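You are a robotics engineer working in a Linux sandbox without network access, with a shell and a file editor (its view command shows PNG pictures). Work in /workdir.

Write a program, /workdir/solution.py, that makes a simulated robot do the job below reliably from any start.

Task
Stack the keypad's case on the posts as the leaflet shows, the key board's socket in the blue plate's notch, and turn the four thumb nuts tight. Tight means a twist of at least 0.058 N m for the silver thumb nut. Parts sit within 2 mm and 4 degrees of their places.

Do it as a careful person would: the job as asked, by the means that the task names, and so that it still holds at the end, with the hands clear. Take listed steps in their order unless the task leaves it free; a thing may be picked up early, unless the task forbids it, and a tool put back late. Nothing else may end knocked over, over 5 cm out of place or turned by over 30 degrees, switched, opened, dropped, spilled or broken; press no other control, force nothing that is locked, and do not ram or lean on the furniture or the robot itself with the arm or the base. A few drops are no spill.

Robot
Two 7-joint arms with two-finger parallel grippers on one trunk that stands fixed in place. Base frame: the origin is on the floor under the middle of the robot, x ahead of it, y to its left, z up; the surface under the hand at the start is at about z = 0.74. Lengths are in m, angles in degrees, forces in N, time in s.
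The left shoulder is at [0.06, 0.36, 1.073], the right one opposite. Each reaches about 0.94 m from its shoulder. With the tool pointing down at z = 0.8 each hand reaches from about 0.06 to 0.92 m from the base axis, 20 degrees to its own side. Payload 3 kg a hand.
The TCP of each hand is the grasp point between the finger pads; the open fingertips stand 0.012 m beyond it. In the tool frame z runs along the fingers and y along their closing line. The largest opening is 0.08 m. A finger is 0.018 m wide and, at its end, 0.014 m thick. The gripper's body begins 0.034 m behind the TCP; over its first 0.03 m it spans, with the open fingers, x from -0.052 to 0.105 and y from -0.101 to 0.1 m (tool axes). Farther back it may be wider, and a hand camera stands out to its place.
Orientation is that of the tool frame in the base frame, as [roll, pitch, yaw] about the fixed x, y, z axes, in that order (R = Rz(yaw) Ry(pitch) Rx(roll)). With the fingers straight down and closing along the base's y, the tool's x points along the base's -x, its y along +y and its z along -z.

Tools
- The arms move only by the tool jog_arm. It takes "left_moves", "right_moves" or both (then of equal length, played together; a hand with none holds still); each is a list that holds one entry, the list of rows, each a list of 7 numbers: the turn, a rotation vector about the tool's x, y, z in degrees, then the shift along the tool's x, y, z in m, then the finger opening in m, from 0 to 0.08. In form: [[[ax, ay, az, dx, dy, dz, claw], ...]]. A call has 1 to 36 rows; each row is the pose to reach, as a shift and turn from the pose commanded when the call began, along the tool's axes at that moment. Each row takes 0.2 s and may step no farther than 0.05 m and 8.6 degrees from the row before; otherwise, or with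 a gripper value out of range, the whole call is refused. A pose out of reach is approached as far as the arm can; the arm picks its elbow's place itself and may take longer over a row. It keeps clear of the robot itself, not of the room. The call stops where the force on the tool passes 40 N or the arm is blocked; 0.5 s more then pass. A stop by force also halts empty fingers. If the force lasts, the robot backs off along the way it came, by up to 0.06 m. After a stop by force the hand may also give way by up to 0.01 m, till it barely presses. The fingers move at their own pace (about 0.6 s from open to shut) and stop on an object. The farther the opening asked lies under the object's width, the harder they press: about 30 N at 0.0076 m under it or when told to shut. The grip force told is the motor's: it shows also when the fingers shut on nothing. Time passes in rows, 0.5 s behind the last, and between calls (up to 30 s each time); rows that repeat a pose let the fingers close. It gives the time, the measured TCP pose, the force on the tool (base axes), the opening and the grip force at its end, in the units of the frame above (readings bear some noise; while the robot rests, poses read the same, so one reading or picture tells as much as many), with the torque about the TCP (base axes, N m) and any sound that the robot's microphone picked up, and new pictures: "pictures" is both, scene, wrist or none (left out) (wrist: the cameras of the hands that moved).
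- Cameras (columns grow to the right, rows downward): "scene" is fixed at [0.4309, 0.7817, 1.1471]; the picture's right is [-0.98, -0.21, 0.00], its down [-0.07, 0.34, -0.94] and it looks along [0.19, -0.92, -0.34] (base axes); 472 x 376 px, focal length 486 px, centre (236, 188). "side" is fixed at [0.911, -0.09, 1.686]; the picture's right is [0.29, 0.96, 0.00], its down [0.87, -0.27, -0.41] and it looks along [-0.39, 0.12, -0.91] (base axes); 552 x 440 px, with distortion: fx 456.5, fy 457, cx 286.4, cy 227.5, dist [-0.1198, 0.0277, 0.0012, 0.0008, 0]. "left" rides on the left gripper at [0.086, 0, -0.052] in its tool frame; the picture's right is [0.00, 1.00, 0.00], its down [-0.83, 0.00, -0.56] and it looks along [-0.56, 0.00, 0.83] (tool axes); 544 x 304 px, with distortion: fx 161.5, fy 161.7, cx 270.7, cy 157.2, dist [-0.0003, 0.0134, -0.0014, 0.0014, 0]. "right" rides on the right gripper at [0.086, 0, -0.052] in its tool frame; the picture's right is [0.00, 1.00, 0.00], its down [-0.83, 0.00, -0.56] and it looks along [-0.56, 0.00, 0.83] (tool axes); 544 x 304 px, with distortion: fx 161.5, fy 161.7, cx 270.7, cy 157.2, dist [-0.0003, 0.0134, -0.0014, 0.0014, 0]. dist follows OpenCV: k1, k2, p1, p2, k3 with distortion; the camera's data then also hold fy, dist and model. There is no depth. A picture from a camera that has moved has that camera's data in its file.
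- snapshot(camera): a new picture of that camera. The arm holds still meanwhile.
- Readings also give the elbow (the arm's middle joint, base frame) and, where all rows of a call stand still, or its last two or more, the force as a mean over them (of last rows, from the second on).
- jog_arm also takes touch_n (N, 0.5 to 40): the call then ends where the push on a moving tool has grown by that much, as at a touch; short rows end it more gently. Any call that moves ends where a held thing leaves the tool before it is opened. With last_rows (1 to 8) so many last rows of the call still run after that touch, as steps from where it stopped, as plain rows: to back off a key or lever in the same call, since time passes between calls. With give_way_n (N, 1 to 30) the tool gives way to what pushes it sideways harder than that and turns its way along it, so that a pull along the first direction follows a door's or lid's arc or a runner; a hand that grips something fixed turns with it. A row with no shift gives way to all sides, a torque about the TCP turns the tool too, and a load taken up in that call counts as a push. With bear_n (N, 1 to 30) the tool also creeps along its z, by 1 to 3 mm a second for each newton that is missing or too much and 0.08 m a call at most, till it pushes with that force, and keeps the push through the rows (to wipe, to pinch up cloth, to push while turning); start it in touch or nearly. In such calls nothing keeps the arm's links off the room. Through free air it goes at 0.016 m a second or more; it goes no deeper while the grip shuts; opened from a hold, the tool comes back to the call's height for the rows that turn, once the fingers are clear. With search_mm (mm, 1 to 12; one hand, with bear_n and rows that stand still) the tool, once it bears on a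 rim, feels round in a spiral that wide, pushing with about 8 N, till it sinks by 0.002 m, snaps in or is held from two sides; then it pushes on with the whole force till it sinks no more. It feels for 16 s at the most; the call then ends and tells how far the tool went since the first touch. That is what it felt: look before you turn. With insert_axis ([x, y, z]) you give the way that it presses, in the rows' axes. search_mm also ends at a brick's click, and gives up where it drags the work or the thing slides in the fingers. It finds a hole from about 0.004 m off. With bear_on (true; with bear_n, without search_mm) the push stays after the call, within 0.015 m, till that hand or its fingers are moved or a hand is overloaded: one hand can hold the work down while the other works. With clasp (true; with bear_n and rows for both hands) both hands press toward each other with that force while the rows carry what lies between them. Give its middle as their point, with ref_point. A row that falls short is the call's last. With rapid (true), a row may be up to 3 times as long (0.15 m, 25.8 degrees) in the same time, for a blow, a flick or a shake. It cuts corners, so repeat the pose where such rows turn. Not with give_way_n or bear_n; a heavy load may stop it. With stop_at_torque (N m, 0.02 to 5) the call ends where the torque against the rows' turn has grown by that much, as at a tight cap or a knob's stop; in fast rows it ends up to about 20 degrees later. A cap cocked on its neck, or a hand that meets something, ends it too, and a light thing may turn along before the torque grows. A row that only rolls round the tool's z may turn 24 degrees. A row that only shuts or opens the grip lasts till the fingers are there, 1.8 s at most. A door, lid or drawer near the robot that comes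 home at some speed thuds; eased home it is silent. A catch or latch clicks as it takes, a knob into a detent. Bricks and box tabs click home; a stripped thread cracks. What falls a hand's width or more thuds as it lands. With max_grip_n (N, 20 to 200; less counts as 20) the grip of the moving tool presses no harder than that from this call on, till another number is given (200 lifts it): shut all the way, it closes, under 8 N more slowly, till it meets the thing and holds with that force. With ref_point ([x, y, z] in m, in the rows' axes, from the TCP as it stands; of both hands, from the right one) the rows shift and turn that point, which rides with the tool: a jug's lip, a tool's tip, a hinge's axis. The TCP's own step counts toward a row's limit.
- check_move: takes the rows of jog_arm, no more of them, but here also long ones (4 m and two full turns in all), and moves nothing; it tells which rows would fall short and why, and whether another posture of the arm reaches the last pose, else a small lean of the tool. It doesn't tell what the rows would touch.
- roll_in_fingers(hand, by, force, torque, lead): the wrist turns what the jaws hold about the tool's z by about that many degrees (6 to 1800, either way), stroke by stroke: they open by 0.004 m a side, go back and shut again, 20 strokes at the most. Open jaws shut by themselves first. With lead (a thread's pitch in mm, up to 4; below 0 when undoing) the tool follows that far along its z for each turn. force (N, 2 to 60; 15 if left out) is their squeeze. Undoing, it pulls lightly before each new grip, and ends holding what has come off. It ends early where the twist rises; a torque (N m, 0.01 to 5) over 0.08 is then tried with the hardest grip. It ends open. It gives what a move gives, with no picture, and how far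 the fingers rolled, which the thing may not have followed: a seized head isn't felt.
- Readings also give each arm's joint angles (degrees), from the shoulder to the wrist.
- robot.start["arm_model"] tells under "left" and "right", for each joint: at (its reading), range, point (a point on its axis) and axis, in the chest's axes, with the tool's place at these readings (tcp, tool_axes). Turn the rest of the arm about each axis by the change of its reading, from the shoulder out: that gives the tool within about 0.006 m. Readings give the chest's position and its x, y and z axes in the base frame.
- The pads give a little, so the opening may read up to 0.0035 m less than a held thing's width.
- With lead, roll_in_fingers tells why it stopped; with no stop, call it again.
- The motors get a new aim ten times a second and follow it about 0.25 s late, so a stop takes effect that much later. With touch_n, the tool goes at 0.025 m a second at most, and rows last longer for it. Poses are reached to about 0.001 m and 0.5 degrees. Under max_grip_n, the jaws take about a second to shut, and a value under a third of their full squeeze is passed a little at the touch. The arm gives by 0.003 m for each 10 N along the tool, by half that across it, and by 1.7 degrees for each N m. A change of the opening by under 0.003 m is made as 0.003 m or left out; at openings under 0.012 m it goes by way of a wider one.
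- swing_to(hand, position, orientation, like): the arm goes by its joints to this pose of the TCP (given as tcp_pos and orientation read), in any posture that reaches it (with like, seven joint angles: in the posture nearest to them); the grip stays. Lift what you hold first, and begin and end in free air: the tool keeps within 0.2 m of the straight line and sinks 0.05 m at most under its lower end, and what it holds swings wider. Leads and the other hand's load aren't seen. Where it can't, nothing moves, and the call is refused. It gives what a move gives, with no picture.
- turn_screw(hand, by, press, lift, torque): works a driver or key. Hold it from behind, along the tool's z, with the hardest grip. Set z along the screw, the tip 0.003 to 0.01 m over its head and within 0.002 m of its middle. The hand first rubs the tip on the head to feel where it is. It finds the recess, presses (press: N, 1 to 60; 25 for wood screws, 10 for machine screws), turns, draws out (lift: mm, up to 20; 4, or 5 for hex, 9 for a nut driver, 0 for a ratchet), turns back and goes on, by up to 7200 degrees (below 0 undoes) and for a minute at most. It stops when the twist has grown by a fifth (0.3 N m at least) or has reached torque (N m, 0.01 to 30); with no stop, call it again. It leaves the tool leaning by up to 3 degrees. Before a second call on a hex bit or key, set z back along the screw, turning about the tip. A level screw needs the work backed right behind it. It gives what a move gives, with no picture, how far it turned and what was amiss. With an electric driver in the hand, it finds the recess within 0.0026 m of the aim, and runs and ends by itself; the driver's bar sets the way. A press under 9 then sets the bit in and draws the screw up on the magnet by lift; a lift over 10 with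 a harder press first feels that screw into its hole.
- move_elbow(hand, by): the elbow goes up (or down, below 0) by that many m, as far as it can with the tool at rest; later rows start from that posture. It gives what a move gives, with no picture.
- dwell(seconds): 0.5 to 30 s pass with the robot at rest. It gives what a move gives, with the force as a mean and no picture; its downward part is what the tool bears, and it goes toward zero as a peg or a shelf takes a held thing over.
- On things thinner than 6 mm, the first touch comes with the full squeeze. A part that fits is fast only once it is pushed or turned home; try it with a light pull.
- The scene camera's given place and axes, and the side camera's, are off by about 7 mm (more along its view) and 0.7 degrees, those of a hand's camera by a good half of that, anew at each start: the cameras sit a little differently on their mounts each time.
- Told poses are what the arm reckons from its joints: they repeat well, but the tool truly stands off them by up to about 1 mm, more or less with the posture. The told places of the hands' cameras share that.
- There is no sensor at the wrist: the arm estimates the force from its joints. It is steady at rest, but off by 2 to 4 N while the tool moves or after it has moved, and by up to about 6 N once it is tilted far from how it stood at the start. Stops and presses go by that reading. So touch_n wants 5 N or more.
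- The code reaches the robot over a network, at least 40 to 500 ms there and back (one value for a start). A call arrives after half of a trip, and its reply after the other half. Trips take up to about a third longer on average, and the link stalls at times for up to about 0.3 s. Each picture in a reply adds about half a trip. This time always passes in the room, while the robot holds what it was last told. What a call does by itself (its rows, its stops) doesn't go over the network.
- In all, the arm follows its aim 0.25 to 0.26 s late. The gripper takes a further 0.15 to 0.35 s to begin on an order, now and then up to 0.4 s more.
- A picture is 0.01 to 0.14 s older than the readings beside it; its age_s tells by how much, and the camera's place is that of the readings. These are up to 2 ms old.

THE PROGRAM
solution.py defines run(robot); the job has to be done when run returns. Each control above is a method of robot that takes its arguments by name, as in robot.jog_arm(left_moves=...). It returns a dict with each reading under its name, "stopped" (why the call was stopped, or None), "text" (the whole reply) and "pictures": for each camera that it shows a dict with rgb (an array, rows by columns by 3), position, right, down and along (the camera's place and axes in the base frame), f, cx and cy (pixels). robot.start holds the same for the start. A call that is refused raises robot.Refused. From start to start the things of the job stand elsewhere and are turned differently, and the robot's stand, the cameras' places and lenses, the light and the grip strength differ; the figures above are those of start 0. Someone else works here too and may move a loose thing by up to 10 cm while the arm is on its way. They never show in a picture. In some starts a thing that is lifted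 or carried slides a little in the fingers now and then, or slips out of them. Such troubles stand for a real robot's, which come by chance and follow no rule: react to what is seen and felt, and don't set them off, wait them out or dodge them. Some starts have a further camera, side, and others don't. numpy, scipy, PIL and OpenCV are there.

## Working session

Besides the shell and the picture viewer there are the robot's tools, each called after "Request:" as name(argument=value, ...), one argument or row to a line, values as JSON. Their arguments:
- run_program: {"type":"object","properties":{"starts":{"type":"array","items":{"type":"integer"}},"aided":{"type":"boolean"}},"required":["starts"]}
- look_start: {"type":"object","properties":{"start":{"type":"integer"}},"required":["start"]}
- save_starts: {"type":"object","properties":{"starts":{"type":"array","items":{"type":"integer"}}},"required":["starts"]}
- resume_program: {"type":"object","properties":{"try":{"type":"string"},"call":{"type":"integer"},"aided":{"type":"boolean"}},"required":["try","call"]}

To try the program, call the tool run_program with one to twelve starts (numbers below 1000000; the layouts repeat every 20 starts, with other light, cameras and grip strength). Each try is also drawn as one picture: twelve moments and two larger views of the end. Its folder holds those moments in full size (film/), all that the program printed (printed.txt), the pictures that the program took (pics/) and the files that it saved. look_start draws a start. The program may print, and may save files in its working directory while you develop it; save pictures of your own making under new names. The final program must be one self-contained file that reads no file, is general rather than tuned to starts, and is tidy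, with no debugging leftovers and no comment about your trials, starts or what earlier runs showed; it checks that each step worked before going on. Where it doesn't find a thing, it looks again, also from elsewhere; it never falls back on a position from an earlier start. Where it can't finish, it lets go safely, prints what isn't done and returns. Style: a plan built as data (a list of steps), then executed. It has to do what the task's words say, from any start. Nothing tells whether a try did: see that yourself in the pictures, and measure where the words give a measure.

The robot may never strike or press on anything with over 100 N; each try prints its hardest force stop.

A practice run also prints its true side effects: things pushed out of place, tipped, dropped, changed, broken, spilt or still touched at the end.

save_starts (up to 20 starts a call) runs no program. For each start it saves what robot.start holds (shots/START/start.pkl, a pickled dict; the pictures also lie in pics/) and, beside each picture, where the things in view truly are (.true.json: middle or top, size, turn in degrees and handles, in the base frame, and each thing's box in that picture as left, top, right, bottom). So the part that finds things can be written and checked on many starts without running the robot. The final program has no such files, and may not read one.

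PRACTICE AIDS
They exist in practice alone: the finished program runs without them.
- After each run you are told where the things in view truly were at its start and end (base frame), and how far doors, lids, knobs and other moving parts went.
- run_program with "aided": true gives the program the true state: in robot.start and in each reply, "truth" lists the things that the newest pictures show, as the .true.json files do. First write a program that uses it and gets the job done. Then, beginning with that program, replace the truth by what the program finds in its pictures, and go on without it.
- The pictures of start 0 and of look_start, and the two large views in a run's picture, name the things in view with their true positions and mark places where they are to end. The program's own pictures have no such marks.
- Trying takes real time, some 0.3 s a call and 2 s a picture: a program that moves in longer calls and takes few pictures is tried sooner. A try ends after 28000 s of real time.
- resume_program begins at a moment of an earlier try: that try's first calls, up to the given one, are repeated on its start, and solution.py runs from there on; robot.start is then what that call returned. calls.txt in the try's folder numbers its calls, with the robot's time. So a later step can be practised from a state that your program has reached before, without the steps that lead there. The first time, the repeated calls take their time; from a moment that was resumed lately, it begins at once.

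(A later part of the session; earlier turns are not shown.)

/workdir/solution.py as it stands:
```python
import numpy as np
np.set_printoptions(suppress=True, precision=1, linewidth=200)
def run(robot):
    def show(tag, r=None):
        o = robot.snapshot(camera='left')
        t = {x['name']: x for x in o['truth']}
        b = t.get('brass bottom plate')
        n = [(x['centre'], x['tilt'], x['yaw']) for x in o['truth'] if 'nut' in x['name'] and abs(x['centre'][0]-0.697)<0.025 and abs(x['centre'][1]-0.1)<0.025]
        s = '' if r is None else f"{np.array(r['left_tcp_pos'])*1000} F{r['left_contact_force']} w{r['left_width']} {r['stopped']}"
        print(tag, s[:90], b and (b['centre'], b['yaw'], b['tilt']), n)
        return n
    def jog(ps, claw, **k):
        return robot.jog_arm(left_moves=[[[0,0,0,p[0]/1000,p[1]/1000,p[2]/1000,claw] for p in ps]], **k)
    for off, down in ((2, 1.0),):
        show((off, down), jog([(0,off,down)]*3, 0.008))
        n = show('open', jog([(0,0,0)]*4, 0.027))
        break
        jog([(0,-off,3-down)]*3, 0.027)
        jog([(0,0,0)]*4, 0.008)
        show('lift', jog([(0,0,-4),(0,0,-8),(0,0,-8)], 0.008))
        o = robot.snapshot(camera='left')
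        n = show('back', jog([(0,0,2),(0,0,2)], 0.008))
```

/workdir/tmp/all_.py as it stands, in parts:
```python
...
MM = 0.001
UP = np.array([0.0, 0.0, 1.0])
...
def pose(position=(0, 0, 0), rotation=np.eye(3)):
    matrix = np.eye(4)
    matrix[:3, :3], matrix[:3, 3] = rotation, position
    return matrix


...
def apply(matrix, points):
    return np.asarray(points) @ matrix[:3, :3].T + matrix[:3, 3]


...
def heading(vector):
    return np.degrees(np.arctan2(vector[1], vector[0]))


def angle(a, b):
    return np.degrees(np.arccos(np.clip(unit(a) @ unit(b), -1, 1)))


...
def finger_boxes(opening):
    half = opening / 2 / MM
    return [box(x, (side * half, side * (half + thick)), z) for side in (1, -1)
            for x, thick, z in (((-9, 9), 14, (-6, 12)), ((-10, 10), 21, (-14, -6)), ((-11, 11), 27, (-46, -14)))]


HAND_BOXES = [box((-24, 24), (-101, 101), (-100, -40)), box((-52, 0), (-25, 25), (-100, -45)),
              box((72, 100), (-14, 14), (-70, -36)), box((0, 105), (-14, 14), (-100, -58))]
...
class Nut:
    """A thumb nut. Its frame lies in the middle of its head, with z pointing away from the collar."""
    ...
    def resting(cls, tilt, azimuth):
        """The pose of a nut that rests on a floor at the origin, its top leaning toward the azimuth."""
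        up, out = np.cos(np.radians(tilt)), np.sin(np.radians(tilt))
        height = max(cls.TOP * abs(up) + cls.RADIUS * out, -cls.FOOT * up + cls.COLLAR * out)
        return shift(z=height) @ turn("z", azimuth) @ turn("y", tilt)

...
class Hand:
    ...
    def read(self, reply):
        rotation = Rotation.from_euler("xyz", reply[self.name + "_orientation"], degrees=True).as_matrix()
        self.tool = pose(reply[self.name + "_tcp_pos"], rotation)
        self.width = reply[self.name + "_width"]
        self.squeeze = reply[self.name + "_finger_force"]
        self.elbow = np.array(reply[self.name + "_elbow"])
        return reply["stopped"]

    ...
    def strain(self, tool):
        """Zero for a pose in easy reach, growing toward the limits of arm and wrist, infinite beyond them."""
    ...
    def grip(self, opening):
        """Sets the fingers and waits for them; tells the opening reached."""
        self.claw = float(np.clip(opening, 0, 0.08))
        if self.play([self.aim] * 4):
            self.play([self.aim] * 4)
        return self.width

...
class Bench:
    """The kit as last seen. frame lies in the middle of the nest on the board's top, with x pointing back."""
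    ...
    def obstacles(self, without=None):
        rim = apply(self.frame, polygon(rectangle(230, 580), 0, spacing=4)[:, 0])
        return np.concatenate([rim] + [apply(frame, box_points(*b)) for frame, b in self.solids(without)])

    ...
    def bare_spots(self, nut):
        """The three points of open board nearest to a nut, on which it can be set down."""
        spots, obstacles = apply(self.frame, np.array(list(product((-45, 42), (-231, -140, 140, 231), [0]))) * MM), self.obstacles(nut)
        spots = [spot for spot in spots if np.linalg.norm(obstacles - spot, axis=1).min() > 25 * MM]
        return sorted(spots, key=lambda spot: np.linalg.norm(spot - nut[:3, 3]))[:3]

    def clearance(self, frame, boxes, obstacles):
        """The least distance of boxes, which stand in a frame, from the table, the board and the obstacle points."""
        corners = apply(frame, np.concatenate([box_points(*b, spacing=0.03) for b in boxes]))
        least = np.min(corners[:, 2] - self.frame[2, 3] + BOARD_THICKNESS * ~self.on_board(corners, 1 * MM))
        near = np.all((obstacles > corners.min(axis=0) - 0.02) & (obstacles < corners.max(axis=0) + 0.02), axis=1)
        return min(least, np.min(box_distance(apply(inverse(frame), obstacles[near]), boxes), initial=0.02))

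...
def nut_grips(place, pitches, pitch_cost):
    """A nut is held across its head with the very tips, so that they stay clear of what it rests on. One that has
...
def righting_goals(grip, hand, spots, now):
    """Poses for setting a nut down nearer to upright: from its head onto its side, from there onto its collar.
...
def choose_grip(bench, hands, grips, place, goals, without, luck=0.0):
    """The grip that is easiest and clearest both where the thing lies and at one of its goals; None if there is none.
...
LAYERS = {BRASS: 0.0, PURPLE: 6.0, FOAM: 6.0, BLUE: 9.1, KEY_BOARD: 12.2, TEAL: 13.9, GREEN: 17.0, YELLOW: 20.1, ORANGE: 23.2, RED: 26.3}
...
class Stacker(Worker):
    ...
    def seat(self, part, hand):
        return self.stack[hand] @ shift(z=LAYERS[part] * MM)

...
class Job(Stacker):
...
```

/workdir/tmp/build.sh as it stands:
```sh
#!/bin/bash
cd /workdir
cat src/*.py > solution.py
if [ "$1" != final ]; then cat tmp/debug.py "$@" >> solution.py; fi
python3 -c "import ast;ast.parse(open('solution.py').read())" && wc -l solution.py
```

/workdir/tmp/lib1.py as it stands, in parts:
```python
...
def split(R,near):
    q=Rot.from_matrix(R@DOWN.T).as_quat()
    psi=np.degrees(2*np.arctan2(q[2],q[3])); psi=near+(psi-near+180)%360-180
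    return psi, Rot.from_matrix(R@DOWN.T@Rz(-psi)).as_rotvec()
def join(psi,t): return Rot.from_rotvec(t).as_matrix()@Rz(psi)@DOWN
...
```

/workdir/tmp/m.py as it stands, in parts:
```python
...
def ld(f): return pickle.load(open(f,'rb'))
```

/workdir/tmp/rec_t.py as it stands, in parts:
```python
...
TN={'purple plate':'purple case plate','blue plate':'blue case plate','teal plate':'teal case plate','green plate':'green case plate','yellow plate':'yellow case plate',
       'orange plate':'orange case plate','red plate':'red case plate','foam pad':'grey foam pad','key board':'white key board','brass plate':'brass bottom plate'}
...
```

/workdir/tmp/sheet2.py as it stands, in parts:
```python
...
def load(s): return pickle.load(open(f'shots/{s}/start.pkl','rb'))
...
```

```bash
cd /workdir && for s in 84 80 92; do echo "== $s"; grep -v "\] fit " runs/025_start$s/log.txt | cut -c1-200 | grep -B4 -A4 "Trouble"; done; echo; grep -v "\] fit " runs/025_start84/log.txt | cut -c1-190 | grep -A28 "pick key board" | head -34
```

```text
== 84
[198s cpu34 v30] touch left 758.5 expected 758.7
[198s cpu34 v30] settle purple plate True stack [716.89 -99.63 749.5 ] yaw 0.1 tilt 0.0 true [ 718. -100.  758.] 0.0 0
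[211s cpu35 v32] recognise foam pad [634.47   3.71 756.48] yaw 0.1 tilt 0.7 true [634.   4. 758.] 0.0 0
[217s cpu36 v33]   stopped: stopped in row 4 (right hand): the held thing left the tool; the commanded pose is now the measured one
Trouble, trying to stack the foam pad: the fingers closed to 20.5 mm at the foam pad
[234s cpu37 v35] recognise foam pad [633.     4.29 757.42] yaw 0.2 tilt 0.9 true [634.   4. 758.] 0.0 0
[246s cpu38 v37] recognise foam pad [634.24   3.48 756.63] yaw 0.0 tilt 0.6 true [634.   4. 758.] 0.0 0
[252s cpu39 v38] pick foam pad right width 24.3 at [634.27   3.47 756.5 ] yaw 0.1 tilt 0.5 pinch [ 0.   0.  10.2] yaw 90 lean [-0.  0.] goal [ 718.4  -100.72  761.9 ] yaw 0.1 tilt 0.0
[269s cpu39 v40] recognise foam pad [ 718.3  -100.73  756.19] yaw -0.9 tilt 4.2 true [ 718. -100.  758.] 0.0 0
--
[366s cpu48 v60] see_load held [10.39 -3.06 12.17] [  -1.94 -156.16    6.2 ] -> [ 716.81 -101.62  792.49] yaw 0.1 tilt 0.6 true [721. -97. 801.] -2.0 3
[369s cpu48 v60] feel short 23.0 z 804.0 F [0.6 1.4 1.9]
[370s cpu49 v61] see_load held [11.23 -2.16 11.58] [  -1.72 -156.76    6.11] -> [ 716.15 -100.61  792.32] yaw 0.1 tilt 0.9 true [722. -97. 801.] -2.0 4
[373s cpu49 v61] feel short 22.9 z 803.8 F [0.  0.3 0.3]
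Trouble, trying to stack the key board: the key board does not go onto the posts
[380s cpu49 v61] feel short 4.6 z 775.9 F [0.5 0.3 7.2]
[389s cpu50 v63] recognise key board [809.63 -10.12 757.02] yaw -1.8 tilt 0.8 true [809.  -9. 768.] -2.0 0
[396s cpu50 v65] recognise key board [809.75 -10.1  756.93] yaw -1.6 tilt 0.5 true [809.  -9. 768.] -2.0 0
[396s cpu50 v65] mark_evidence 2.7
== 80
[591s cpu67 v80] see_load held [0.41 0.04 8.03] [-126.99  127.35   -0.45] -> [667.64  -0.63 804.47] yaw -0.2 tilt 0.3 true [667.   1. 805.] 0.0 0
[594s cpu67 v80] feel short 2.6 z 792.6 F [-2.7 -1.6  5. ]
[595s cpu67 v81] see_load held [0.5  0.04 8.04] [-126.98  127.37   -0.63] -> [668.56  -0.28 791.07] yaw -0.6 tilt 0.2 true [668.   1. 791.] -1.0 0
[598s cpu67 v81] feel short 4.2 z 794.3 F [-1.3  1.   7.1]
Trouble, trying to stack the red plate: the right hand did not arrive: it is 5 mm and 0 degrees off
[608s cpu67 v81] feel short 1.8 z 766.5 F [-0.3  1.3  2.6]
[620s cpu68 v83] recognise red plate [ 669.5  -230.39  758.81] yaw 0.0 tilt 0.9 true [ 669. -230.  758.] 0.0 0
[628s cpu69 v85] recognise red plate [ 669.39 -230.52  758.43] yaw 0.1 tilt 0.4 true [ 669. -230.  758.] 0.0 0
[636s cpu70 v86] pick red plate right width 53.0 at [ 669.39 -230.52  758.33] yaw 0.1 tilt 0.3 pinch [0. 0. 9.] yaw 90 lean [0. 0.] goal [668.86  -0.46 781.  ] yaw -0.4 tilt 0.0
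== 92
[276s cpu40 v42] see_load held [-17.83   0.1    8.94] [-126.9   127.28    0.29] -> [518.6 -50.1 792.1] yaw 0.2 tilt 0.3 true [518. -49. 793.] 0.0 1
[288s cpu41 v44] recognise blue plate [519.73 -50.61 760.35] yaw 0.3 tilt 0.9 true [519. -50. 761.] 0.0 0
[288s cpu41 v44] settle blue plate True stack [519.79 -50.57 750.4 ] yaw 0.3 tilt 0.0 true [519. -50. 761.] 0.0 0
[296s cpu45 v46] recognise key board None true [658. -16. 757.] 171.0 15
Trouble, trying to stack the key board: the key board is no longer where it was
[312s cpu46 v48] recognise key board [655.41 -16.41 746.49] yaw -8.3 tilt 15.5 true [658. -16. 757.] 171.0 15
[333s cpu54 v50] recognise key board [656.02 -16.3  747.55] yaw -8.4 tilt 15.3 true [658. -16. 757.] 171.0 15
[333s cpu54 v50] mark_evidence -2.8
[345s cpu55 v51] pick key board right width 55.4 at [656.04 -16.32 747.29] yaw 171.5 tilt 15.0 pinch [ 0.    0.   19.18] yaw -8 lean [ -3. -17.] goal [519.79 -50.57 763.4 ] yaw 0.3 tilt 0.0

[326s cpu46 v50] pick key board right width 55.6 at [802.17 -11.29 757.01] yaw 0.2 tilt 0.5 pinch [ 0.    0.   17.96] yaw 0 lean [  0. -23.] goal [ 718.5  -100.88  763.2 ] yaw 0.2 tilt 0.0
[333s cpu46 v51] see_load held [ 8.14  1.17 15.51] [  -1.82 -157.23   -0.08] -> [717.03 -99.93 803.13] yaw 1.5 tilt 1.2 true [ 718. -100.  814.] 0.0 1
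[336s cpu46 v51] feel short 22.0 z 802.6 F [-0.6  2.2  1.2]
[337s cpu47 v52] see_load held [ 8.26 -0.31 14.25] [  -1.01 -156.79    1.33] -> [ 717.38 -102.24  792.76] yaw -0.3 tilt 1.3 true [ 719. -102.  802.] -2.0 1
[340s cpu47 v52] feel short 22.6 z 802.1 F [0.5 0.8 0.6]
[341s cpu47 v53] see_load held [ 8.55 -0.17 13.96] [  -2.08 -156.55    1.98] -> [ 717.38 -101.23  791.92] yaw 1.1 tilt 0.5 true [ 719. -100.  801.] -1.0 1
[343s cpu47 v53] feel short 23.1 z 802.5 F [0.2 0.3 0.4]
[344s cpu47 v54] see_load held [ 8.57 -0.3  13.8 ] [  -2.06 -156.38    2.41] -> [ 718.58 -100.55  791.83] yaw 0.3 tilt 0.1 true [ 721. -100.  801.] -2.0 1
[347s cpu47 v54] feel short 23.1 z 802.4 F [-1.7  0.8 -0.1]
[348s cpu47 v55] see_load held [ 8.47 -0.62 13.94] [  -2.27 -156.14    2.58] -> [ 717.86 -100.25  791.36] yaw 0.5 tilt 0.4 true [720. -99. 801.] -2.0 1
[351s cpu47 v55] feel short 23.3 z 802.6 F [ 0.4  1.4 -0.7]
[352s cpu48 v56] see_load held [ 8.78 -0.88 13.8 ] [  -1.82 -155.52    2.69] -> [ 717.03 -102.25  791.35] yaw -0.1 tilt 0.6 true [ 719. -100.  800.] -2.0 1
[355s cpu48 v56] feel short 22.8 z 802.2 F [ 0.3  1.6 -0.3]
[356s cpu48 v57] see_load held [ 9.57 -2.26 13.6 ] [  -0.71 -156.31    4.11] -> [ 718.01 -102.54  791.83] yaw -0.5 tilt 1.3 true [721. -99. 802.] -2.0 1
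[358s cpu48 v57] feel short 23.6 z 803.5 F [0.8 1.4 1.7]
[359s cpu48 v58] see_load held [ 9.63 -2.58 13.16] [  -1.77 -156.74    5.13] -> [ 717.31 -102.3   791.78] yaw 1.0 tilt 0.2 true [720. -99. 801.] -1.0 2
[362s cpu48 v58] feel short 23.3 z 803.7 F [0.5 2.2 0.6]
[363s cpu48 v59] see_load held [ 9.67 -3.5  12.93] [  -2.07 -156.61    5.92] -> [ 718.   -102.    792.06] yaw 0.4 tilt 0.6 true [722. -98. 801.] -2.0 3
[365s cpu48 v59] feel short 23.6 z 804.3 F [-0.2  1.1  0.1]
[366s cpu48 v60] see_load held [10.39 -3.06 12.17] [  -1.94 -156.16    6.2 ] -> [ 716.81 -101.62  792.49] yaw 0.1 tilt 0.6 true [721. -97. 801.] -2.0 3
[369s cpu48 v60] feel short 23.0 z 804.0 F [0.6 1.4 1.9]
[370s cpu49 v61] see_load held [11.23 -2.16 11.58] [  -1.72 -156.76    6.11] -> [ 716.15 -100.61  792.32] yaw 0.1 tilt 0.9 true [722. -97. 801.] -2.0 4
[373s cpu49 v61] feel short 22.9 z 803.8 F [0.  0.3 0.3]
Trouble, trying to stack the key board: the key board does not go onto the posts
[380s cpu49 v61] feel short 4.6 z 775.9 F [0.5 0.3 7.2]
[389s cpu50 v63] recognise key board [809.63 -10.12 757.02] yaw -1.8 tilt 0.8 true [809.  -9. 768.] -2.0 0
[396s cpu50 v65] recognise key board [809.75 -10.1  756.93] yaw -1.6 tilt 0.5 true [809.  -9. 768.] -2.0 0
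[396s cpu50 v65] mark_evidence 2.7
[405s cpu51 v66] pick key board right width 55.6 at [809.78 -10.14 757.17] yaw -1.6 tilt 0.3 pinch [ 0.    0.   17.96] yaw -2 lean [ -1. -24.] goal [ 718.5  -100.88  763.2 ] yaw 0.2 tilt 0.0
[412s cpu51 v67] see_load held [ 7.46 -0.84 15.72] [  -0.34 -155.78    0.63] -> [ 718.02 -101.77  804.31] yaw 0.6 tilt 0.5 true [ 718. -100.  815.] 0.0 0
[426s cpu51 v69] recognise key board [ 718.92 -100.4   762.32] yaw -0.0 tilt 0.2 true [ 718. -100.  773.] 0.0 0
[426s cpu51 v69] settle key board True stack [ 718.91 -100.43  750.2 ] yaw -0.0 tilt 0.0 true [ 718. -100.  773.] 0.0 0
[433s cpu53 v71] recognise teal plate [ 634.29 -331.72  756.92] yaw 0.2 tilt 0.3 true [ 634. -331.  758.] 0.0 0
[440s cpu54 v72] pick teal plate right width 52.9 at [ 634.27 -331.72  756.99] yaw 0.1 tilt 0.2 pinch [0. 0. 9.] yaw 90 lean [ 0. -0.] goal [ 718.91 -100.43  767.9 ] yaw -0.0 tilt 0.0
```

```bash
cd /workdir && grep -v "\] fit \| roll \|twist at the\|elbow\|torque grew" runs/025_start95/log.txt | cut -c1-215 | awk '/pick thumb nut/{p=1} p' | head -90
```

```text
[664s cpu76 v93] pick thumb nut right width 15.1 at [657.04 -97.15 757.75] yaw 0.0 tilt 0.0 pinch [-1.63 -0.6  12.38] yaw 20 lean [ 3. -8.] goal [737.94  98.97 789.8 ] yaw 10.4 tilt 0.0
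[673s cpu76 v93] feel short 3.8 z 802.5 F [-1.4 -2.1  1.9]
[677s cpu76 v93] hang_nut hung
[692s cpu76 v93] touch left 796.1 expected 795.4
[692s cpu76 v93] nut_gap 2.7
[907s cpu76 v93] touch left 791.8 expected 795.4
[907s cpu76 v93] nut_gap -1.6
[931s cpu78 v97] nut_near 0.68 [662.79 -37.15 757.75] tilt 0 az 0 true t0 err [-0.21 -0.15 -0.45]
[947s cpu78 v97] pick thumb nut right width 14.9 at [662.79 -37.15 757.75] yaw 0.0 tilt 0.0 pinch [-0.  -0.  12.5] yaw 20 lean [-0.  0.] goal [738.57   0.97 789.8 ] yaw 70.4 tilt 0.0
[952s cpu78 v97]   stopped: stopped in row 7 (right hand): the held thing left the tool; the commanded pose is now the measured one
Trouble, trying to put on nut 2 and turn it tight: the right hand did not arrive: stopped in row 7 (right hand): the held thing left the tool; the commanded pose is now the measured one
[972s cpu78 v97] touch left 785.4 expected 795.4
[972s cpu78 v97] nut_gap bare
[991s cpu85 v100] spot_nuts 0.23 [695. -18. 758.] t90 | 0.14 [718.  -1. 788.] t90 | 0.15 [482. -21. 750.] t51 | 0.13 [482. -89. 748.] t90 | 0.12 [448. -13. 749.] t90 | 0.09 [482.  11. 749.] t90
[1019s cpu87 v104] nut_near 0.26 [694.79 -17.9  757.75] tilt 90 az 55 true t90 err [-0.47 -0.71 -0.25]
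[1032s cpu88 v104] pick thumb nut right width 14.6 at [694.79 -17.9  757.75] yaw 55.0 tilt 90.0 pinch [-10.2   -0.    -7.82] yaw 55 lean [ 20. -14.] goal [673.51 -90.68 758.75] yaw 45.0 tilt 90.0
[1059s cpu90 v108] nut_near 0.28 [674.26 -92.68 757.75] tilt 90 az 50 true t90 err [-1.15 -0.36 -0.25]
[1072s cpu90 v108] pick thumb nut right width 14.9 at [674.26 -92.68 757.75] yaw 50.0 tilt 90.0 pinch [-11.42  -0.    -5.08] yaw 50 lean [ 18. -15.] goal [760.51 -90.23 758.75] yaw 45.0 tilt 90.0
[1100s cpu92 v112] nut_near 0.22 [759.26 -87.48 757.05] tilt 90 az 35 true t90 err [-0.54 -0.74 -0.95]
[1112s cpu93 v112] pick thumb nut right width 14.9 at [759.26 -87.48 757.05] yaw 35.0 tilt 90.0 pinch [-11.42  -0.    -5.08] yaw 35 lean [ 14. -20.] goal [673.51 -90.68 758.75] yaw 45.0 tilt 90.0
[1139s cpu94 v116] nut_near 0.33 [675.51 -92.68 757.05] tilt 90 az 50 true t90 err [-0.9  -0.36 -0.95]
[1151s cpu95 v116] pick thumb nut right width 14.6 at [675.51 -92.68 757.05] yaw 50.0 tilt 90.0 pinch [-11.42  -0.    -5.08] yaw 50 lean [ 18. -15.] goal [760.51 -90.23 758.75] yaw 45.0 tilt 90.0
[1179s cpu96 v120] nut_near 0.25 [761.76 -91.73 757.75] tilt 90 az 50 true t90 err [-0.65 -0.42 -0.25]
[1191s cpu97 v120] pick thumb nut right width 14.9 at [761.76 -91.73 757.75] yaw 50.0 tilt 90.0 pinch [-11.42  -0.    -5.08] yaw 50 lean [ 18. -16.] goal [673.51 -90.68 758.75] yaw 45.0 tilt 90.0
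[1218s cpu98 v124] nut_near 0.26 [673.01 -90.93 757.05] tilt 90 az 50 true t90 err [-0.4  -0.61 -0.95]
[1230s cpu99 v124] pick thumb nut right width 14.6 at [673.01 -90.93 757.05] yaw 50.0 tilt 90.0 pinch [-11.42  -0.    -5.08] yaw 50 lean [ 18. -16.] goal [760.51 -90.23 758.75] yaw 45.0 tilt 90.0
Trouble, trying to put on nut 2 and turn it tight: the thumb nut does not come to stand on its collar
[1256s cpu99 v124] touch left 785.2 expected 795.4
[1256s cpu99 v124] nut_gap bare
[1279s cpu100 v128] nut_near 0.27 [762.26 -89.73 757.75] tilt 90 az 50 true t90 err [-0.15 -0.42 -0.25]
[1292s cpu101 v128] pick thumb nut right width 14.6 at [762.26 -89.73 757.75] yaw 50.0 tilt 90.0 pinch [-10.2   -0.    -7.82] yaw 50 lean [ 18. -15.] goal [673.51 -90.68 758.75] yaw 45.0 tilt 90.0
[1318s cpu102 v132] nut_near 0.29 [675.01 -92.43 757.05] tilt 90 az 55 true t90 err [-1.25 -0.23 -0.95]
[1330s cpu103 v132] pick thumb nut right width 14.6 at [675.01 -92.43 757.05] yaw 55.0 tilt 90.0 pinch [-11.42  -0.    -5.08] yaw 55 lean [ 20. -14.] goal [760.51 -90.23 758.75] yaw 45.0 tilt 90.0
[1357s cpu104 v136] nut_near 0.26 [760.26 -89.23 757.75] tilt 90 az 50 true t90 err [-1.15 -0.92 -0.25]
[1368s cpu104 v136] pick thumb nut right width 14.9 at [760.26 -89.23 757.75] yaw 50.0 tilt 90.0 pinch [-11.42  -0.    -5.08] yaw 50 lean [ 18. -16.] goal [673.51 -90.68 758.75] yaw 45.0 tilt 90.0
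[1395s cpu106 v140] nut_near 0.29 [673.76 -90.18 757.05] tilt 90 az 55 true t90 err [-0.5  -0.98 -0.95]
[1407s cpu106 v140] pick thumb nut right width 14.6 at [673.76 -90.18 757.05] yaw 55.0 tilt 90.0 pinch [-11.42  -0.    -5.08] yaw 55 lean [ 20. -14.] goal [760.51 -90.23 758.75] yaw 45.0 tilt 90.0
[1435s cpu108 v144] nut_near 0.28 [762.26 -88.23 757.75] tilt 90 az 55 true t90 err [-1.   -1.03 -0.25]
[1448s cpu108 v144] pick thumb nut right width 14.6 at [762.26 -88.23 757.75] yaw 55.0 tilt 90.0 pinch [-11.42  -0.    -5.08] yaw 55 lean [ 20. -14.] goal [673.51 -90.68 758.75] yaw 45.0 tilt 90.0
[1474s cpu110 v148] nut_near 0.24 [672.51 -89.93 757.05] tilt 90 az 50 true t90 err [-0.9  -0.61 -0.95]
[1486s cpu111 v148] pick thumb nut right width 14.9 at [672.51 -89.93 757.05] yaw 50.0 tilt 90.0 pinch [-10.5  -0.    0. ] yaw 50 lean [-0.  0.] goal [ 673.98 -181.68  758.75] yaw 90.0 tilt 90.0
Trouble, trying to put on nut 2 and turn it tight: the thumb nut does not come to stand on its collar
[1511s cpu111 v148] touch left 785.2 expected 795.4
[1511s cpu111 v148] nut_gap bare
[1534s cpu112 v152] nut_near 0.22 [ 676.98 -180.93  757.05] tilt 90 az 85 true t90 err [-0.21 -0.12 -0.95]
[1548s cpu113 v152] pick thumb nut right width 14.9 at [ 676.98 -180.93  757.05] yaw 85.0 tilt 90.0 pinch [-10.59  -0.     7.28] yaw 85 lean [-48.   4.] goal [ 673.98 -181.68  760.1 ] yaw 45.0 tilt 10.0
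[1576s cpu114 v156] nut_near 0.65 [ 672.73 -183.68  757.75] tilt 0 az 0 true t0 err [-0.27 -0.68 -0.45]
[1589s cpu114 v156] pick thumb nut right width 15.1 at [ 672.73 -183.68  757.75] yaw 0.0 tilt 0.0 pinch [-0.  -0.  12.5] yaw 60 lean [-0. -0.] goal [738.57   0.97 789.8 ] yaw 30.4 tilt 0.0
[1597s cpu114 v156] feel short 3.2 z 802.8 F [ 0.6 -1.9  2.6]
[1600s cpu114 v156] hang_nut hung
[1614s cpu115 v156] touch left 795.8 expected 795.4
[1614s cpu115 v156] nut_gap 2.4
[1830s cpu115 v156] touch left 791.8 expected 795.4
[1830s cpu115 v156] nut_gap -1.6
[1851s cpu116 v160] nut_near 0.65 [623.79  84.35 759.15] tilt 0 az 0 true t0 err [0.79 0.35 0.95]
[1863s cpu117 v160] pick thumb nut left width 15.1 at [623.79  84.35 759.15] yaw 0.0 tilt 0.0 pinch [ 0.   0.  12.5] yaw -100 lean [0. 0.] goal [699.23  99.7  791.1 ] yaw 9.9 tilt 0.0
[1868s cpu117 v160]   stopped: stopped in row 5 (left hand): the held thing left the tool; the commanded pose is now the measured one
Trouble, trying to put on nut 3 and turn it tight: the left hand did not arrive: stopped in row 5 (left hand): the held thing left the tool; the commanded pose is now the measured one
[1888s cpu117 v160] touch left 785.3 expected 795.4
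[1888s cpu117 v160] nut_gap bare
[1901s cpu124 v163] spot_nuts 0.68 [672.  93. 755.] t180 | 0.15 [481.  79. 749.] t90 | 0.15 [711. 163. 755.] t180 | 0.13 [482. -19. 750.] t51 | 0.12 [717.   7. 788.] t51 | 0.13 [479.  44. 748.] t90
[1929s cpu125 v167] nut_near 0.59 [671.54  93.1  755.45] tilt 180 az 0 true t180 err [0.54 0.1  1.65]
[1957s cpu143 v167] pick thumb nut left width 15.1 at [671.54  93.1  755.45] yaw 180.0 tilt 180.0 pinch [  6.84  -2.49 -10.59] yaw -160 lean [ 16. -45.] goal [672.07 189.32 759.69] yaw -94.7 tilt 108.0
[1992s cpu145 v171] nut_near 0.23 [670.07 190.82 758.45] tilt 90 az -50 true t90 err [0.66 0.5  0.45]
[2006s cpu145 v171] pick thumb nut left width 14.6 at [670.07 190.82 758.45] yaw -50.0 tilt 90.0 pinch [-11.42   0.     5.08] yaw -50 lean [18. 15.] goal [759.07 189.77 758.75] yaw -120.0 tilt 90.0
[2036s cpu147 v175] nut_near 0.37 [759.07 189.27 758.45] tilt 90 az -120 true t90 err [1.17 0.17 0.45]
[2047s cpu148 v175] pick thumb nut left width 14.6 at [759.07 189.27 758.45] yaw -120.0 tilt 90.0 pinch [-11.42   0.     5.08] yaw -120 lean [ 21. -12.] goal [672.07 189.32 758.75] yaw -120.0 tilt 90.0
[2076s cpu150 v179] nut_near 0.33 [672.32 189.57 758.45] tilt 90 az -120 true t90 err [0.42 0.47 0.45]
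[2086s cpu151 v179] pick thumb nut left width 14.6 at [672.32 189.57 758.45] yaw -120.0 tilt 90.0 pinch [-11.42  -0.    -5.08] yaw -120 lean [-21.  12.] goal [759.07 189.77 758.75] yaw -45.0 tilt 90.0
[2114s cpu152 v183] nut_near 0.21 [759.07 190.02 758.45] tilt 90 az -45 true t90 err [0.51 0.57 0.45]
[2126s cpu153 v183] pick thumb nut left width 14.6 at [759.07 190.02 758.45] yaw -45.0 tilt 90.0 pinch [-11.42   0.    -5.08] yaw -45 lean [-17. -17.] goal [672.07 189.32 758.75] yaw -45.0 tilt 90.0
[2153s cpu154 v187] nut_near 0.20 [671.57 188.57 758.45] tilt 90 az -45 true t90 err [0.02 0.12 0.45]
[2166s cpu154 v187] pick thumb nut left width 14.6 at [671.57 188.57 758.45] yaw -45.0 tilt 90.0 pinch [-11.42   0.    -5.08] yaw -45 lean [-17. -17.] goal [759.07 189.77 758.75] yaw -45.0 tilt 90.0
Trouble, trying to put on nut 3 and turn it tight: the thumb nut does not come to stand on its collar
[2186s cpu155 v187] touch left 785.3 expected 795.4
[2186s cpu155 v187] nut_gap bare
[2208s cpu156 v191] nut_near 0.22 [760.32 190.27 758.45] tilt 90 az -50 true t90 err [0.91 0.95 0.45]
[2222s cpu156 v191] pick thumb nut left width 14.6 at [760.32 190.27 758.45] yaw -50.0 tilt 90.0 pinch [-11.42  -0.    -5.08] yaw -50 lean [-18. -15.] goal [672.07 189.32 758.75] yaw -45.0 tilt 90.0
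[2247s cpu158 v195] nut_near 0.26 [670.82 189.82 758.45] tilt 90 az -50 true t90 err [0.41 0.5  0.45]
[2260s cpu158 v195] pick thumb nut left width 14.9 at [670.82 189.82 758.45] yaw -50.0 tilt 90.0 pinch [-10.6   -0.     6.62] yaw -50 lean [25. 20.] goal [671.6  280.32 758.75] yaw -120.0 tilt 90.0
[2290s cpu160 v199] nut_near 0.31 [673.35 280.57 758.45] tilt 90 az -120 true t90 err [0.45 0.47 0.45]
[2302s cpu161 v199] pick thumb nut left width 15.1 at [673.35 280.57 758.45] yaw -120.0 tilt 90.0 pinch [-10.59   0.     7.28] yaw -120 lean [ 41. -24.] goal [671.6  280.32 760.1 ] yaw -45.0 tilt 10.0
[2336s cpu162 v203] nut_near 0.64 [671.1  281.57 759.15] tilt 0 az 0 true t0 err [1.1  0.57 0.95]
[2350s cpu162 v203] pick thumb nut left width 14.9 at [671.1  281.57 759.15] yaw 0.0 tilt 0.0 pinch [-0.   0.  12.5] yaw -0 lean [-0. -0.] goal [699.23  99.7  791.1 ] yaw -90.1 tilt 0.0
[2358s cpu162 v203] feel short 3.8 z 803.4 F [0.  4.5 0.1]
[2362s cpu162 v203] hang_nut hung
[2369s cpu162 v203] touch left 796.0 expected 795.4
[2369s cpu162 v203] nut_gap 2.6
[2582s cpu163 v203] touch left 791.8 expected 795.4
[2582s cpu163 v203] nut_gap -1.6
```

```bash
cd /workdir && grep -n "HAND_BOXES" -B3 -A10 src/b_vision.py | head -50; cat tmp/rec_t.py | head -50; sed -n 20,62p src/c_parts.py
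```

```text
14-            for x, thick, z in (((-9, 9), 14, (-6, 12)), ((-10, 10), 21, (-14, -6)), ((-11, 11), 27, (-46, -14)))]
15-
16-
17:HAND_BOXES = [box((-24, 24), (-101, 101), (-100, -40)), box((-52, 0), (-25, 25), (-100, -45)),
18-              box((72, 100), (-14, 14), (-70, -36)), box((0, 105), (-14, 14), (-100, -58))]
19-
20-
21-def box_distance(points, boxes):
22-    """The distance of each point from the nearest box; below zero inside one."""
23-    beyond = np.array([abs(points - middle) - half for middle, half in boxes])
24-    return (np.linalg.norm(np.maximum(beyond, 0), axis=2) + np.minimum(beyond.max(axis=2), 0)).min(axis=0)
25-
26-
27-def within(frame, half, points):
--
56-        axes = np.column_stack([picture[axis] for axis in ("right", "down", "along")])
57-        told = pose(picture["position"], Rotation.from_matrix(axes).as_matrix())
58-        self.tool = between(hand.tool, told @ inverse(CAMERA_MOUNT), 0.5)
59:        self.own_solids = [(self.tool, (middle, half + 1.5 * MM)) for middle, half in finger_boxes(hand.width) + HAND_BOXES[:1]]
60-        self.focal = np.array([picture["f"], picture.get("fy", picture["f"])])
61-        self.centre = np.array([picture["cx"], picture["cy"]])
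62-        self.lens = np.array(picture.get("dist", np.zeros(5)), float)
63-        self.rgb = np.ascontiguousarray(picture["rgb"])
64-        self.size = np.array(self.rgb.shape[1::-1])
65-
66-    @property
67-    def camera(self):
68-        return self.tool @ self.hand.mount
69-
from load import *
import glob,time,sys,re
TN={'purple plate':'purple case plate','blue plate':'blue case plate','teal plate':'teal case plate','green plate':'green case plate','yellow plate':'yellow case plate',
       'orange plate':'orange case plate','red plate':'red case plate','foam pad':'grey foam pad','key board':'white key board','brass plate':'brass bottom plate'}
class R: start=ld('/workdir/shots/5/start.pkl')
def job_at(run,n,part):
    J=Job(R); T={}
    for k in range(1,n+1):
        for t in ld(f'{run}/v{k:03d}.pkl')['truth'] or []: T[t['name']]=t
    b=T['brass bottom plate']['centre']; J.bench=Bench(pose([b[0],b[1],0.7503]))
    for P in LAYERS:
        if P is part or TN[P.name] not in T: continue
        t=T[TN[P.name]]; c=np.array(t['centre'],float)
        c[2]-= 0.0095 if P is KEY_BOARD else P.thickness/2
        J.bench.places[P]=pose(c)@turn('z',t['yaw']+90)
    J.bench.places[BRASS]=J.bench.frame
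    for h in J.hands: J.stack[h]=J.bench.frame
    return J,T[TN[part.name]]
def cases():
    out=[]
    for run in sorted(glob.glob('/workdir/runs/021_start*')):
        dropped=None;cnt=0
        for l in open(run+'/log.txt'):
            m=re.search(r'DROP (\w+ \w+)',l)
            if m: dropped=m.group(1);cnt=0
            m=re.match(r'\[.* v(\d+)\] recognise (\w+ \w+)',l)
            if m and m.group(2)==dropped and cnt<2: out.append((run,int(m.group(1)),[P for P in LAYERS if P.name==dropped][0])); cnt+=1
    return out
if __name__=='__main__':
    k,K=int(sys.argv[1]),int(sys.argv[2])
    extra=[('/workdir/runs/021_start72',n,FOAM) for n in (40,42,45,47,51,53)]
    for run,n,part in (cases()+extra)[k::K]:
        J,t=job_at(run,n,part); views=[runview(f'{run}/v{i:03d}.pkl') for i in (n-1,n)]
        t0=time.time(); P=J.recognise(part,views); 
        f=fit(part,P,views,J.hiders(part),reaches=(2,)) if P is not None else None
        print(run[-2:],n,views[0].d['who'][1],part.name,'true',np.array(t['centre'])*1000,t['yaw']+90,t['tilt'],'|', 'None' if P is None else f"err {(P[:2,3]-t['centre'][:2])*1000} tilt {angle(P[:3,2],UP):.0f} sup {f.support:.2f} whole {f.whole:.2f}",f"{time.time()-t0:.0f}s",flush=True)
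        width, length, self.thickness = size[0], size[1], size[2] * MM
        self.edges = np.concatenate([polygon(rectangle(width, length), size[2], trim=width / 10)] * rim + list(edges))
        self.boxes = [box((-width / 2, width / 2), (-length / 2, length / 2), (0, size[2]))] + self.blocks

    def outline(self, eye):
        """The top face's edges, and the height of the side face that shows under each."""
        return self.edges, self.thickness * (np.sum((eye - self.edges[:, 0]) * self.edges[:, 2], axis=1) > 0)


def plate(colour, hue, window, notch=False):
    holes = [circle(x, y, 3, 2.3, 6, -1) for x, y in POSTS]
    part = Flat(colour + " plate", (54, 112, 3), lambda view: tint(view, *hue),
                [polygon(rectangle(*window)[::-1], 3)] + holes, mark=21 if notch else None)
    if notch:
        part.edges = part.edges[(part.edges[:, 0, 0] < 0) | (abs(part.edges[:, 0, 1]) > 9 * MM)]
    return part


def nest_bars():
    edges = np.concatenate([polygon(rectangle(66, 98), 4), polygon(rectangle(40, 124), 4)])
    return edges[(abs(edges[:, 0, 0]) > 32.9 * MM) | (abs(edges[:, 0, 1]) > 61.9 * MM)]


NEST = Flat("nest", (66, 124, 4), lambda view: tint(view, 38, 22), [nest_bars()], rim=False)
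BRASS = Flat("brass plate", (54, 112, 6), View.colours,
             [polygon(np.array([[-25, 0], [-15, 7], [-15, -7]]), 6, 1.5)], mark=-18.5,
             blocks=[box((x - 2, x + 2), (y - 2, y + 2), (6, 35)) for x, y in POSTS])
PURPLE = plate("purple", (278, 25), (29, 75))
FOAM = Flat("foam pad", (27, 73, 3), whiteness)
BLUE = plate("blue", (222, 20), (29, 75), notch=True)
KEYS = [box((-6.8, 6.8), (-25.8, 25.8), (1.6, 12)), box((-9, 9), (-28, 28), (12, 24))]
KEY_BOARD = Flat("key board", (54, 112, 1.6), whiteness,
                 [circle(x, y, 1.6, 3.6, 10, -1) for x, y in POSTS] + [polygon(rectangle(14, 52)[::-1], 1.6)], KEYS, mark=19)
TEAL = plate("teal", (175, 20), (20.5, 58))
GREEN = plate("green", (120, 22), (20.5, 58))
YELLOW = plate("yellow", (55, 11), (20.5, 58))
ORANGE = plate("orange", (28, 11), (20.5, 58))
RED = plate("red", (2, 14), (20.5, 58))
PLATES = [PURPLE, BLUE, TEAL, GREEN, YELLOW, ORANGE, RED]


class Found:
    """A fitted pose. support is the share of the shown outline on which the pictures have an edge, shown the number of
```

```bash
cd /workdir && tmp/build.sh && cat > tmp/right_t.py <<'E'
from load import *
import sys,time
class R: start=ld('/workdir/shots/5/start.pkl')
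def job(x,y):
    J=Job(R); J.bench=Bench(pose([x,y,0.75]))
    for h in J.hands: J.stack[h]=J.bench.frame
    for P in LAYERS: J.bench.places[P]=J.seat(P,J.hands[0])
    return J
def cost_of(J,place,grip):
    return grip and round(angle(grip.goal[:3,2],UP))
for bx,by in eval(sys.argv[1]):
    J=job(bx,by)
    for sx,sy in ((-45,231),(-45,140),(42,231),(-45,-231),(-45,-140)):
        out=[]
        side=np.sign(sy)
        for az in (-45,-90,-120,-150,180):
            place=pose(apply(J.bench.frame,(sx*MM,sy*MM,0)))@Nut.resting(90,az*side)
            spots=J.bench.bare_spots(place)
            def goals(grip,hand): return [(c,g) for c,g in righting_goals(grip,hand,spots,place) if angle(g[:3,2],UP)<20]
            t=time.time()
            g=choose_grip(J.bench,J.hands,nut_grips(place,range(-32,49,8),0.02),place,goals,place)
            if g:
                h=g.hand; tool=place@g.pinch
                out.append(f"{az}:{h.name[0]} s{h.strain(tool):.1f}/{h.strain(g.goal@g.pinch):.1f} c{min(J.bench.clearance(tool,finger_boxes(g.wide)+HAND_BOXES,J.bench.obstacles())*1000,9):.0f}")
            else: out.append(f"{az}:--")
        print(bx,by,(sx,sy),' | '.join(out),flush=True)
E
cd tmp && export OMP_NUM_THREADS=1 OPENBLAS_NUM_THREADS=1; python3 - <<'E'
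import json,glob
for s in range(20):
    T=json.load(open(glob.glob(f'/workdir/shots/{s}/pics/*scene*.true.json')[0]))
    T=T if isinstance(T,list) else T.get('things',T)
    b=[t for t in T if 'kit' in t['name']]
    print(s,b and b[0]['centre'][:2],end='; ')
E
(timeout 500 python3 right_t.py "[(0.718,0.05),(0.718,-0.1)]" > r1.txt &  timeout 500 python3 right_t.py "[(0.518,-0.1),(0.618,0.1)]" > r2.txt; wait); echo; cat r1.txt r2.txt
```

```text
1655 solution.py
0 [0.668, 0.0]; 1 [0.568, 0.0]; 2 [0.718, -0.05]; 3 [0.718, 0.1]; 4 [0.718, -0.1]; 5 [0.718, -0.05]; 6 [0.568, 0.0]; 7 [0.618, 0.0]; 8 [0.668, 0.0]; 9 [0.568, 0.0]; 10 [0.718, 0.0]; 11 [0.718, 0.05]; 12 [0.518, -0.05]; 13 [0.618, -0.05]; 14 [0.518, -0.05]; 15 [0.718, 0.05]; 16 [0.618, 0.0]; 17 [0.668, -0.1]; 18 [0.668, 0.0]; 19 [0.618, 0.0]; 
0.718 0.05 (-45, 231) -45:l s1.3/0.5 c3 | -90:l s0.6/0.5 c4 | -120:l s0.5/0.5 c4 | -150:l s0.7/0.5 c4 | 180:l s0.5/0.5 c4
0.718 0.05 (-45, 140) -45:l s3.2/0.5 c3 | -90:l s0.6/0.5 c2 | -120:l s2.7/0.5 c5 | -150:l s1.1/0.5 c4 | 180:l s0.5/0.5 c4
0.718 0.05 (42, 231) -45:-- | -90:l s0.7/0.6 c3 | -120:l s0.6/0.6 c4 | -150:l s0.5/0.6 c4 | 180:l s0.6/0.6 c5
0.718 0.05 (-45, -231) -45:r s3.4/0.5 c3 | -90:r s0.6/0.5 c4 | -120:r s0.6/0.5 c4 | -150:r s1.2/0.6 c4 | 180:r s0.5/0.6 c4
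0.718 0.05 (-45, -140) -45:-- | -90:r s1.0/0.5 c2 | -120:r s0.6/0.5 c0 | -150:r s0.5/0.5 c4 | 180:r s0.5/0.6 c4
0.718 -0.1 (-45, 231) -45:-- | -90:l s0.7/0.5 c4 | -120:l s0.6/0.5 c4 | -150:l s0.5/0.5 c4 | 180:l s0.5/0.6 c4
0.718 -0.1 (-45, 140) -45:-- | -90:r s0.6/2.6 c2 | -120:r s0.6/2.6 c5 | -150:l s0.6/0.5 c4 | 180:l s0.5/0.6 c4
0.718 -0.1 (42, 231) -45:-- | -90:-- | -120:l s0.7/0.6 c4 | -150:l s0.6/0.6 c4 | 180:l s0.6/0.7 c5
0.718 -0.1 (-45, -231) -45:r s0.7/0.5 c3 | -90:r s0.6/0.5 c4 | -120:r s0.5/0.5 c4 | -150:r s0.5/0.5 c4 | 180:r s0.5/0.5 c4
0.718 -0.1 (-45, -140) -45:r s2.1/0.5 c3 | -90:r s0.6/0.5 c2 | -120:r s2.5/0.5 c5 | -150:r s0.9/0.5 c4 | 180:r s0.5/0.5 c4
0.518 -0.1 (-45, 231) -45:l s0.6/0.3 c3 | -90:l s0.5/0.3 c4 | -120:l s0.4/0.3 c4 | -150:r s0.5/0.6 c4 | 180:l s0.3/0.4 c4
0.518 -0.1 (-45, 140) -45:-- | -90:r s0.5/0.6 c2 | -120:r s0.4/0.6 c5 | -150:r s0.4/0.6 c4 | 180:r s1.0/0.6 c4
0.518 -0.1 (42, 231) -45:r s0.6/0.6 c5 | -90:l s0.6/0.4 c4 | -120:l s0.5/0.4 c4 | -150:l s0.4/0.4 c4 | 180:l s0.8/0.4 c4
0.518 -0.1 (-45, -231) -45:r s0.5/0.3 c3 | -90:r s0.4/0.3 c4 | -120:r s0.3/0.3 c4 | -150:r s0.4/0.3 c4 | 180:r s0.3/0.3 c4
0.518 -0.1 (-45, -140) -45:-- | -90:-- | -120:-- | -150:r s1.0/0.5 c4 | 180:r s0.3/0.5 c4
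0.618 0.1 (-45, 231) -45:l s0.6/0.4 c3 | -90:l s0.5/0.4 c4 | -120:l s0.4/0.4 c4 | -150:l s0.4/0.4 c4 | 180:l s0.4/0.4 c4
0.618 0.1 (-45, 140) -45:-- | -90:-- | -120:l s2.5/0.4 c5 | -150:l s0.9/0.4 c4 | 180:l s0.4/0.4 c4
0.618 0.1 (42, 231) -45:l s0.6/0.5 c5 | -90:l s0.6/0.5 c4 | -120:l s0.5/0.5 c4 | -150:l s0.4/0.5 c4 | 180:l s0.5/0.5 c5
0.618 0.1 (-45, -231) -45:r s0.7/0.4 c3 | -90:r s0.6/0.4 c4 | -120:r s0.5/0.4 c4 | -150:r s0.4/0.4 c4 | 180:r s0.4/0.5 c4
0.618 0.1 (-45, -140) -45:-- | -90:l s0.5/0.6 c4 | -120:l s0.5/0.6 c5 | -150:l s0.5/0.6 c4 | 180:l s0.8/0.6 c4
```

```bash
cd /workdir/tmp && cat > load_t.py <<'E'
from load import *
import glob,re,collections
from rec_t import TN
st=collections.defaultdict(list)
for run in sorted(glob.glob('/workdir/runs/02[1-5]_start*')):
    try: L=open(run+'/log.txt').read().splitlines()
    except: continue
    part=None
    for l in L:
        m=re.search(r'\] pick (\w+ \w+)',l)
        if m: part=m.group(1); n=0; first=None; lean=re.search(r'lean (\[.*?\])',l).group(1)
        m=re.match(r'\[.* v(\d+)\] see_load .*-> \[(.*?)\] yaw (\S+) tilt (\S+) true \[(.*?)\] (\S+) (\S+)',l)
        if m and part:
            n+=1
            if n==1:
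                d=ld(f'{run}/v{int(m.group(1)):03d}.pkl'); P=d['tool']@d['held']
                e=np.array(m.group(2).split(),float); t=np.array(m.group(5).split(),float); ty=float(m.group(6))
                w=lambda a:(a+90)%180-90
                first=(P[:2,3]*1000-t[:2], w(heading(P[:3,0])-ty), e[:2]-t[:2], w(float(m.group(3))-ty))
        if part and first and ('] recognise' in l or l.startswith('Trouble')):
            st['key' if part=='key board' else 'plate'].append((run[-2:],part,n,lean,*first)); part=None
for k,v in st.items():
    print(k,len(v),collections.Counter(r[2] for r in v))
    a=np.array([np.r_[r[4],r[5],r[6],r[7]] for r in v])
    print(' rms pick x y yaw | see x y yaw',np.sqrt((a**2).mean(0)).round(2),' med',np.median(abs(a),0).round(2))
    for r in v:
        if k=='key' or r[2]>2 or np.abs(np.r_[r[4],r[5]]).max()>2.2: print('  ',r[0],r[1],r[2],r[3],r[4].round(1),round(r[5],1),'|',r[6].round(1),round(r[7],1))
E
python3 load_t.py
```

```text
plate 122 Counter({1: 98, 3: 13, 2: 10, 5: 1})
 rms pick x y yaw | see x y yaw [0.53 0.65 0.3  0.56 0.77 0.35]  med [0.38 0.44 0.18 0.41 0.5  0.2 ]
   64 teal plate 3 [ 0. -0.] [-0.9  0.8] 0.0 | [-0.9  0.4] 0.1
   68 yellow plate 3 [0. 2.] [-0.  -0.4] 0.3 | [-0.1 -0.2] 0.4
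   74 blue plate 3 [0. 1.] [-0.  -0.5] 0.1 | [ 0.1 -1.2] 0.1
   80 blue plate 3 [-0.  0.] [0.9 0. ] 0.2 | [0.8 0.1] 0.3
   80 red plate 3 [0. 0.] [ 0.9 -0.4] 0.6 | [ 0.8 -1.1] 0.7
   88 teal plate 3 [ 0. -0.] [-0.9  1.5] 0.6 | [-0.6  0.7] 0.3
   88 green plate 5 [ 0. -2.] [-0.5 -0.4] 0.2 | [-0.2  0.1] 0.1
   92 blue plate 3 [0. 0.] [ 0.8 -1.3] 0.3 | [ 0.7 -1.8] 0.7
   92 teal plate 3 [ 0. -0.] [ 0.9 -1. ] 0.4 | [ 0.9 -1.2] 0.6
   94 red plate 3 [-0. -0.] [0.4 0.4] 0.2 | [0.6 0.5] 0.2
   95 yellow plate 3 [ 0. -3.] [-1. -0.] 0.2 | [-0.7 -0.3] 0.7
   96 teal plate 3 [ 0. -0.] [0.9 0.1] 0.1 | [ 1.2 -0.2] 0.2
   96 yellow plate 3 [1. 1.] [ 0.2 -0.3] 0.4 | [ 0.5 -0.6] 0.2
   96 red plate 3 [ 0. -0.] [ 0.  -0.5] 0.1 | [ 0.2 -0.7] 0.1
key 18 Counter({1: 12, 2: 5, 11: 1})
 rms pick x y yaw | see x y yaw [0.6  0.7  0.29 0.75 0.73 0.54]  med [0.56 0.48 0.18 0.43 0.34 0.2 ]
   60 key board 1 [0. 1.] [-0.6 -1.1] -0.4 | [ 0.  -1.1] -0.2
   64 key board 1 [ -5. -24.] [ 0.5 -0.5] 0.2 | [ 0.4 -0.4] 0.2
   66 key board 1 [0. 1.] [ 0.6 -0. ] 0.3 | [0.9 0.2] -0.2
   68 key board 2 [-0. -4.] [ 0.1 -0.5] -0.1 | [ 0.2 -0.4] -0.1
   74 key board 2 [-5.  0.] [ 0.7 -0.1] -0.0 | [0.  0.4] 1.0
   80 key board 2 [0. 0.] [ 0.1 -0.3] 0.6 | [ 0.2 -0. ] 0.2
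   82 key board 1 [  0. -23.] [-0.4  0.2] -0.1 | [-1.5 -0.5] 0.0
   83 key board 2 [ 3. -3.] [ 0.6 -0.5] -0.1 | [ 0.7 -0.3] -0.7
   84 key board 11 [  0. -23.] [ 0.5 -1.1] -0.0 | [-1.   0.1] 1.5
   84 key board 1 [ -1. -24.] [ 0.5 -0.9] 0.2 | [ 0.  -1.8] 0.6
   86 key board 1 [0. 1.] [ 0.7 -0.1] 0.6 | [ 0.8 -0.2] 0.6
   88 key board 1 [ 0. -4.] [ 0.3 -1.6] -0.1 | [ 0.2 -1.5] -0.1
   91 key board 2 [-0. -8.] [-0.2 -0.1] 0.1 | [0.  0.3] -0.7
   92 key board 1 [ -3. -17.] [ 0.7 -0.7] 0.4 | [ 0.1 -0.9] 0.1
   93 key board 1 [-0.  1.] [ 0.9 -0.5] 0.2 | [ 1.1 -0.2] -0.1
   94 key board 1 [-5.  0.] [-1.2 -1.1] -0.1 | [-1.6 -0.9] 0.3
   95 key board 1 [ 0. -7.] [ 0.6 -0.4] 0.4 | [ 0.8 -0.1] 0.1
   96 key board 1 [0. 1.] [-0.3 -0.1] 0.3 | [ 0.5 -0.1] 0.0
```

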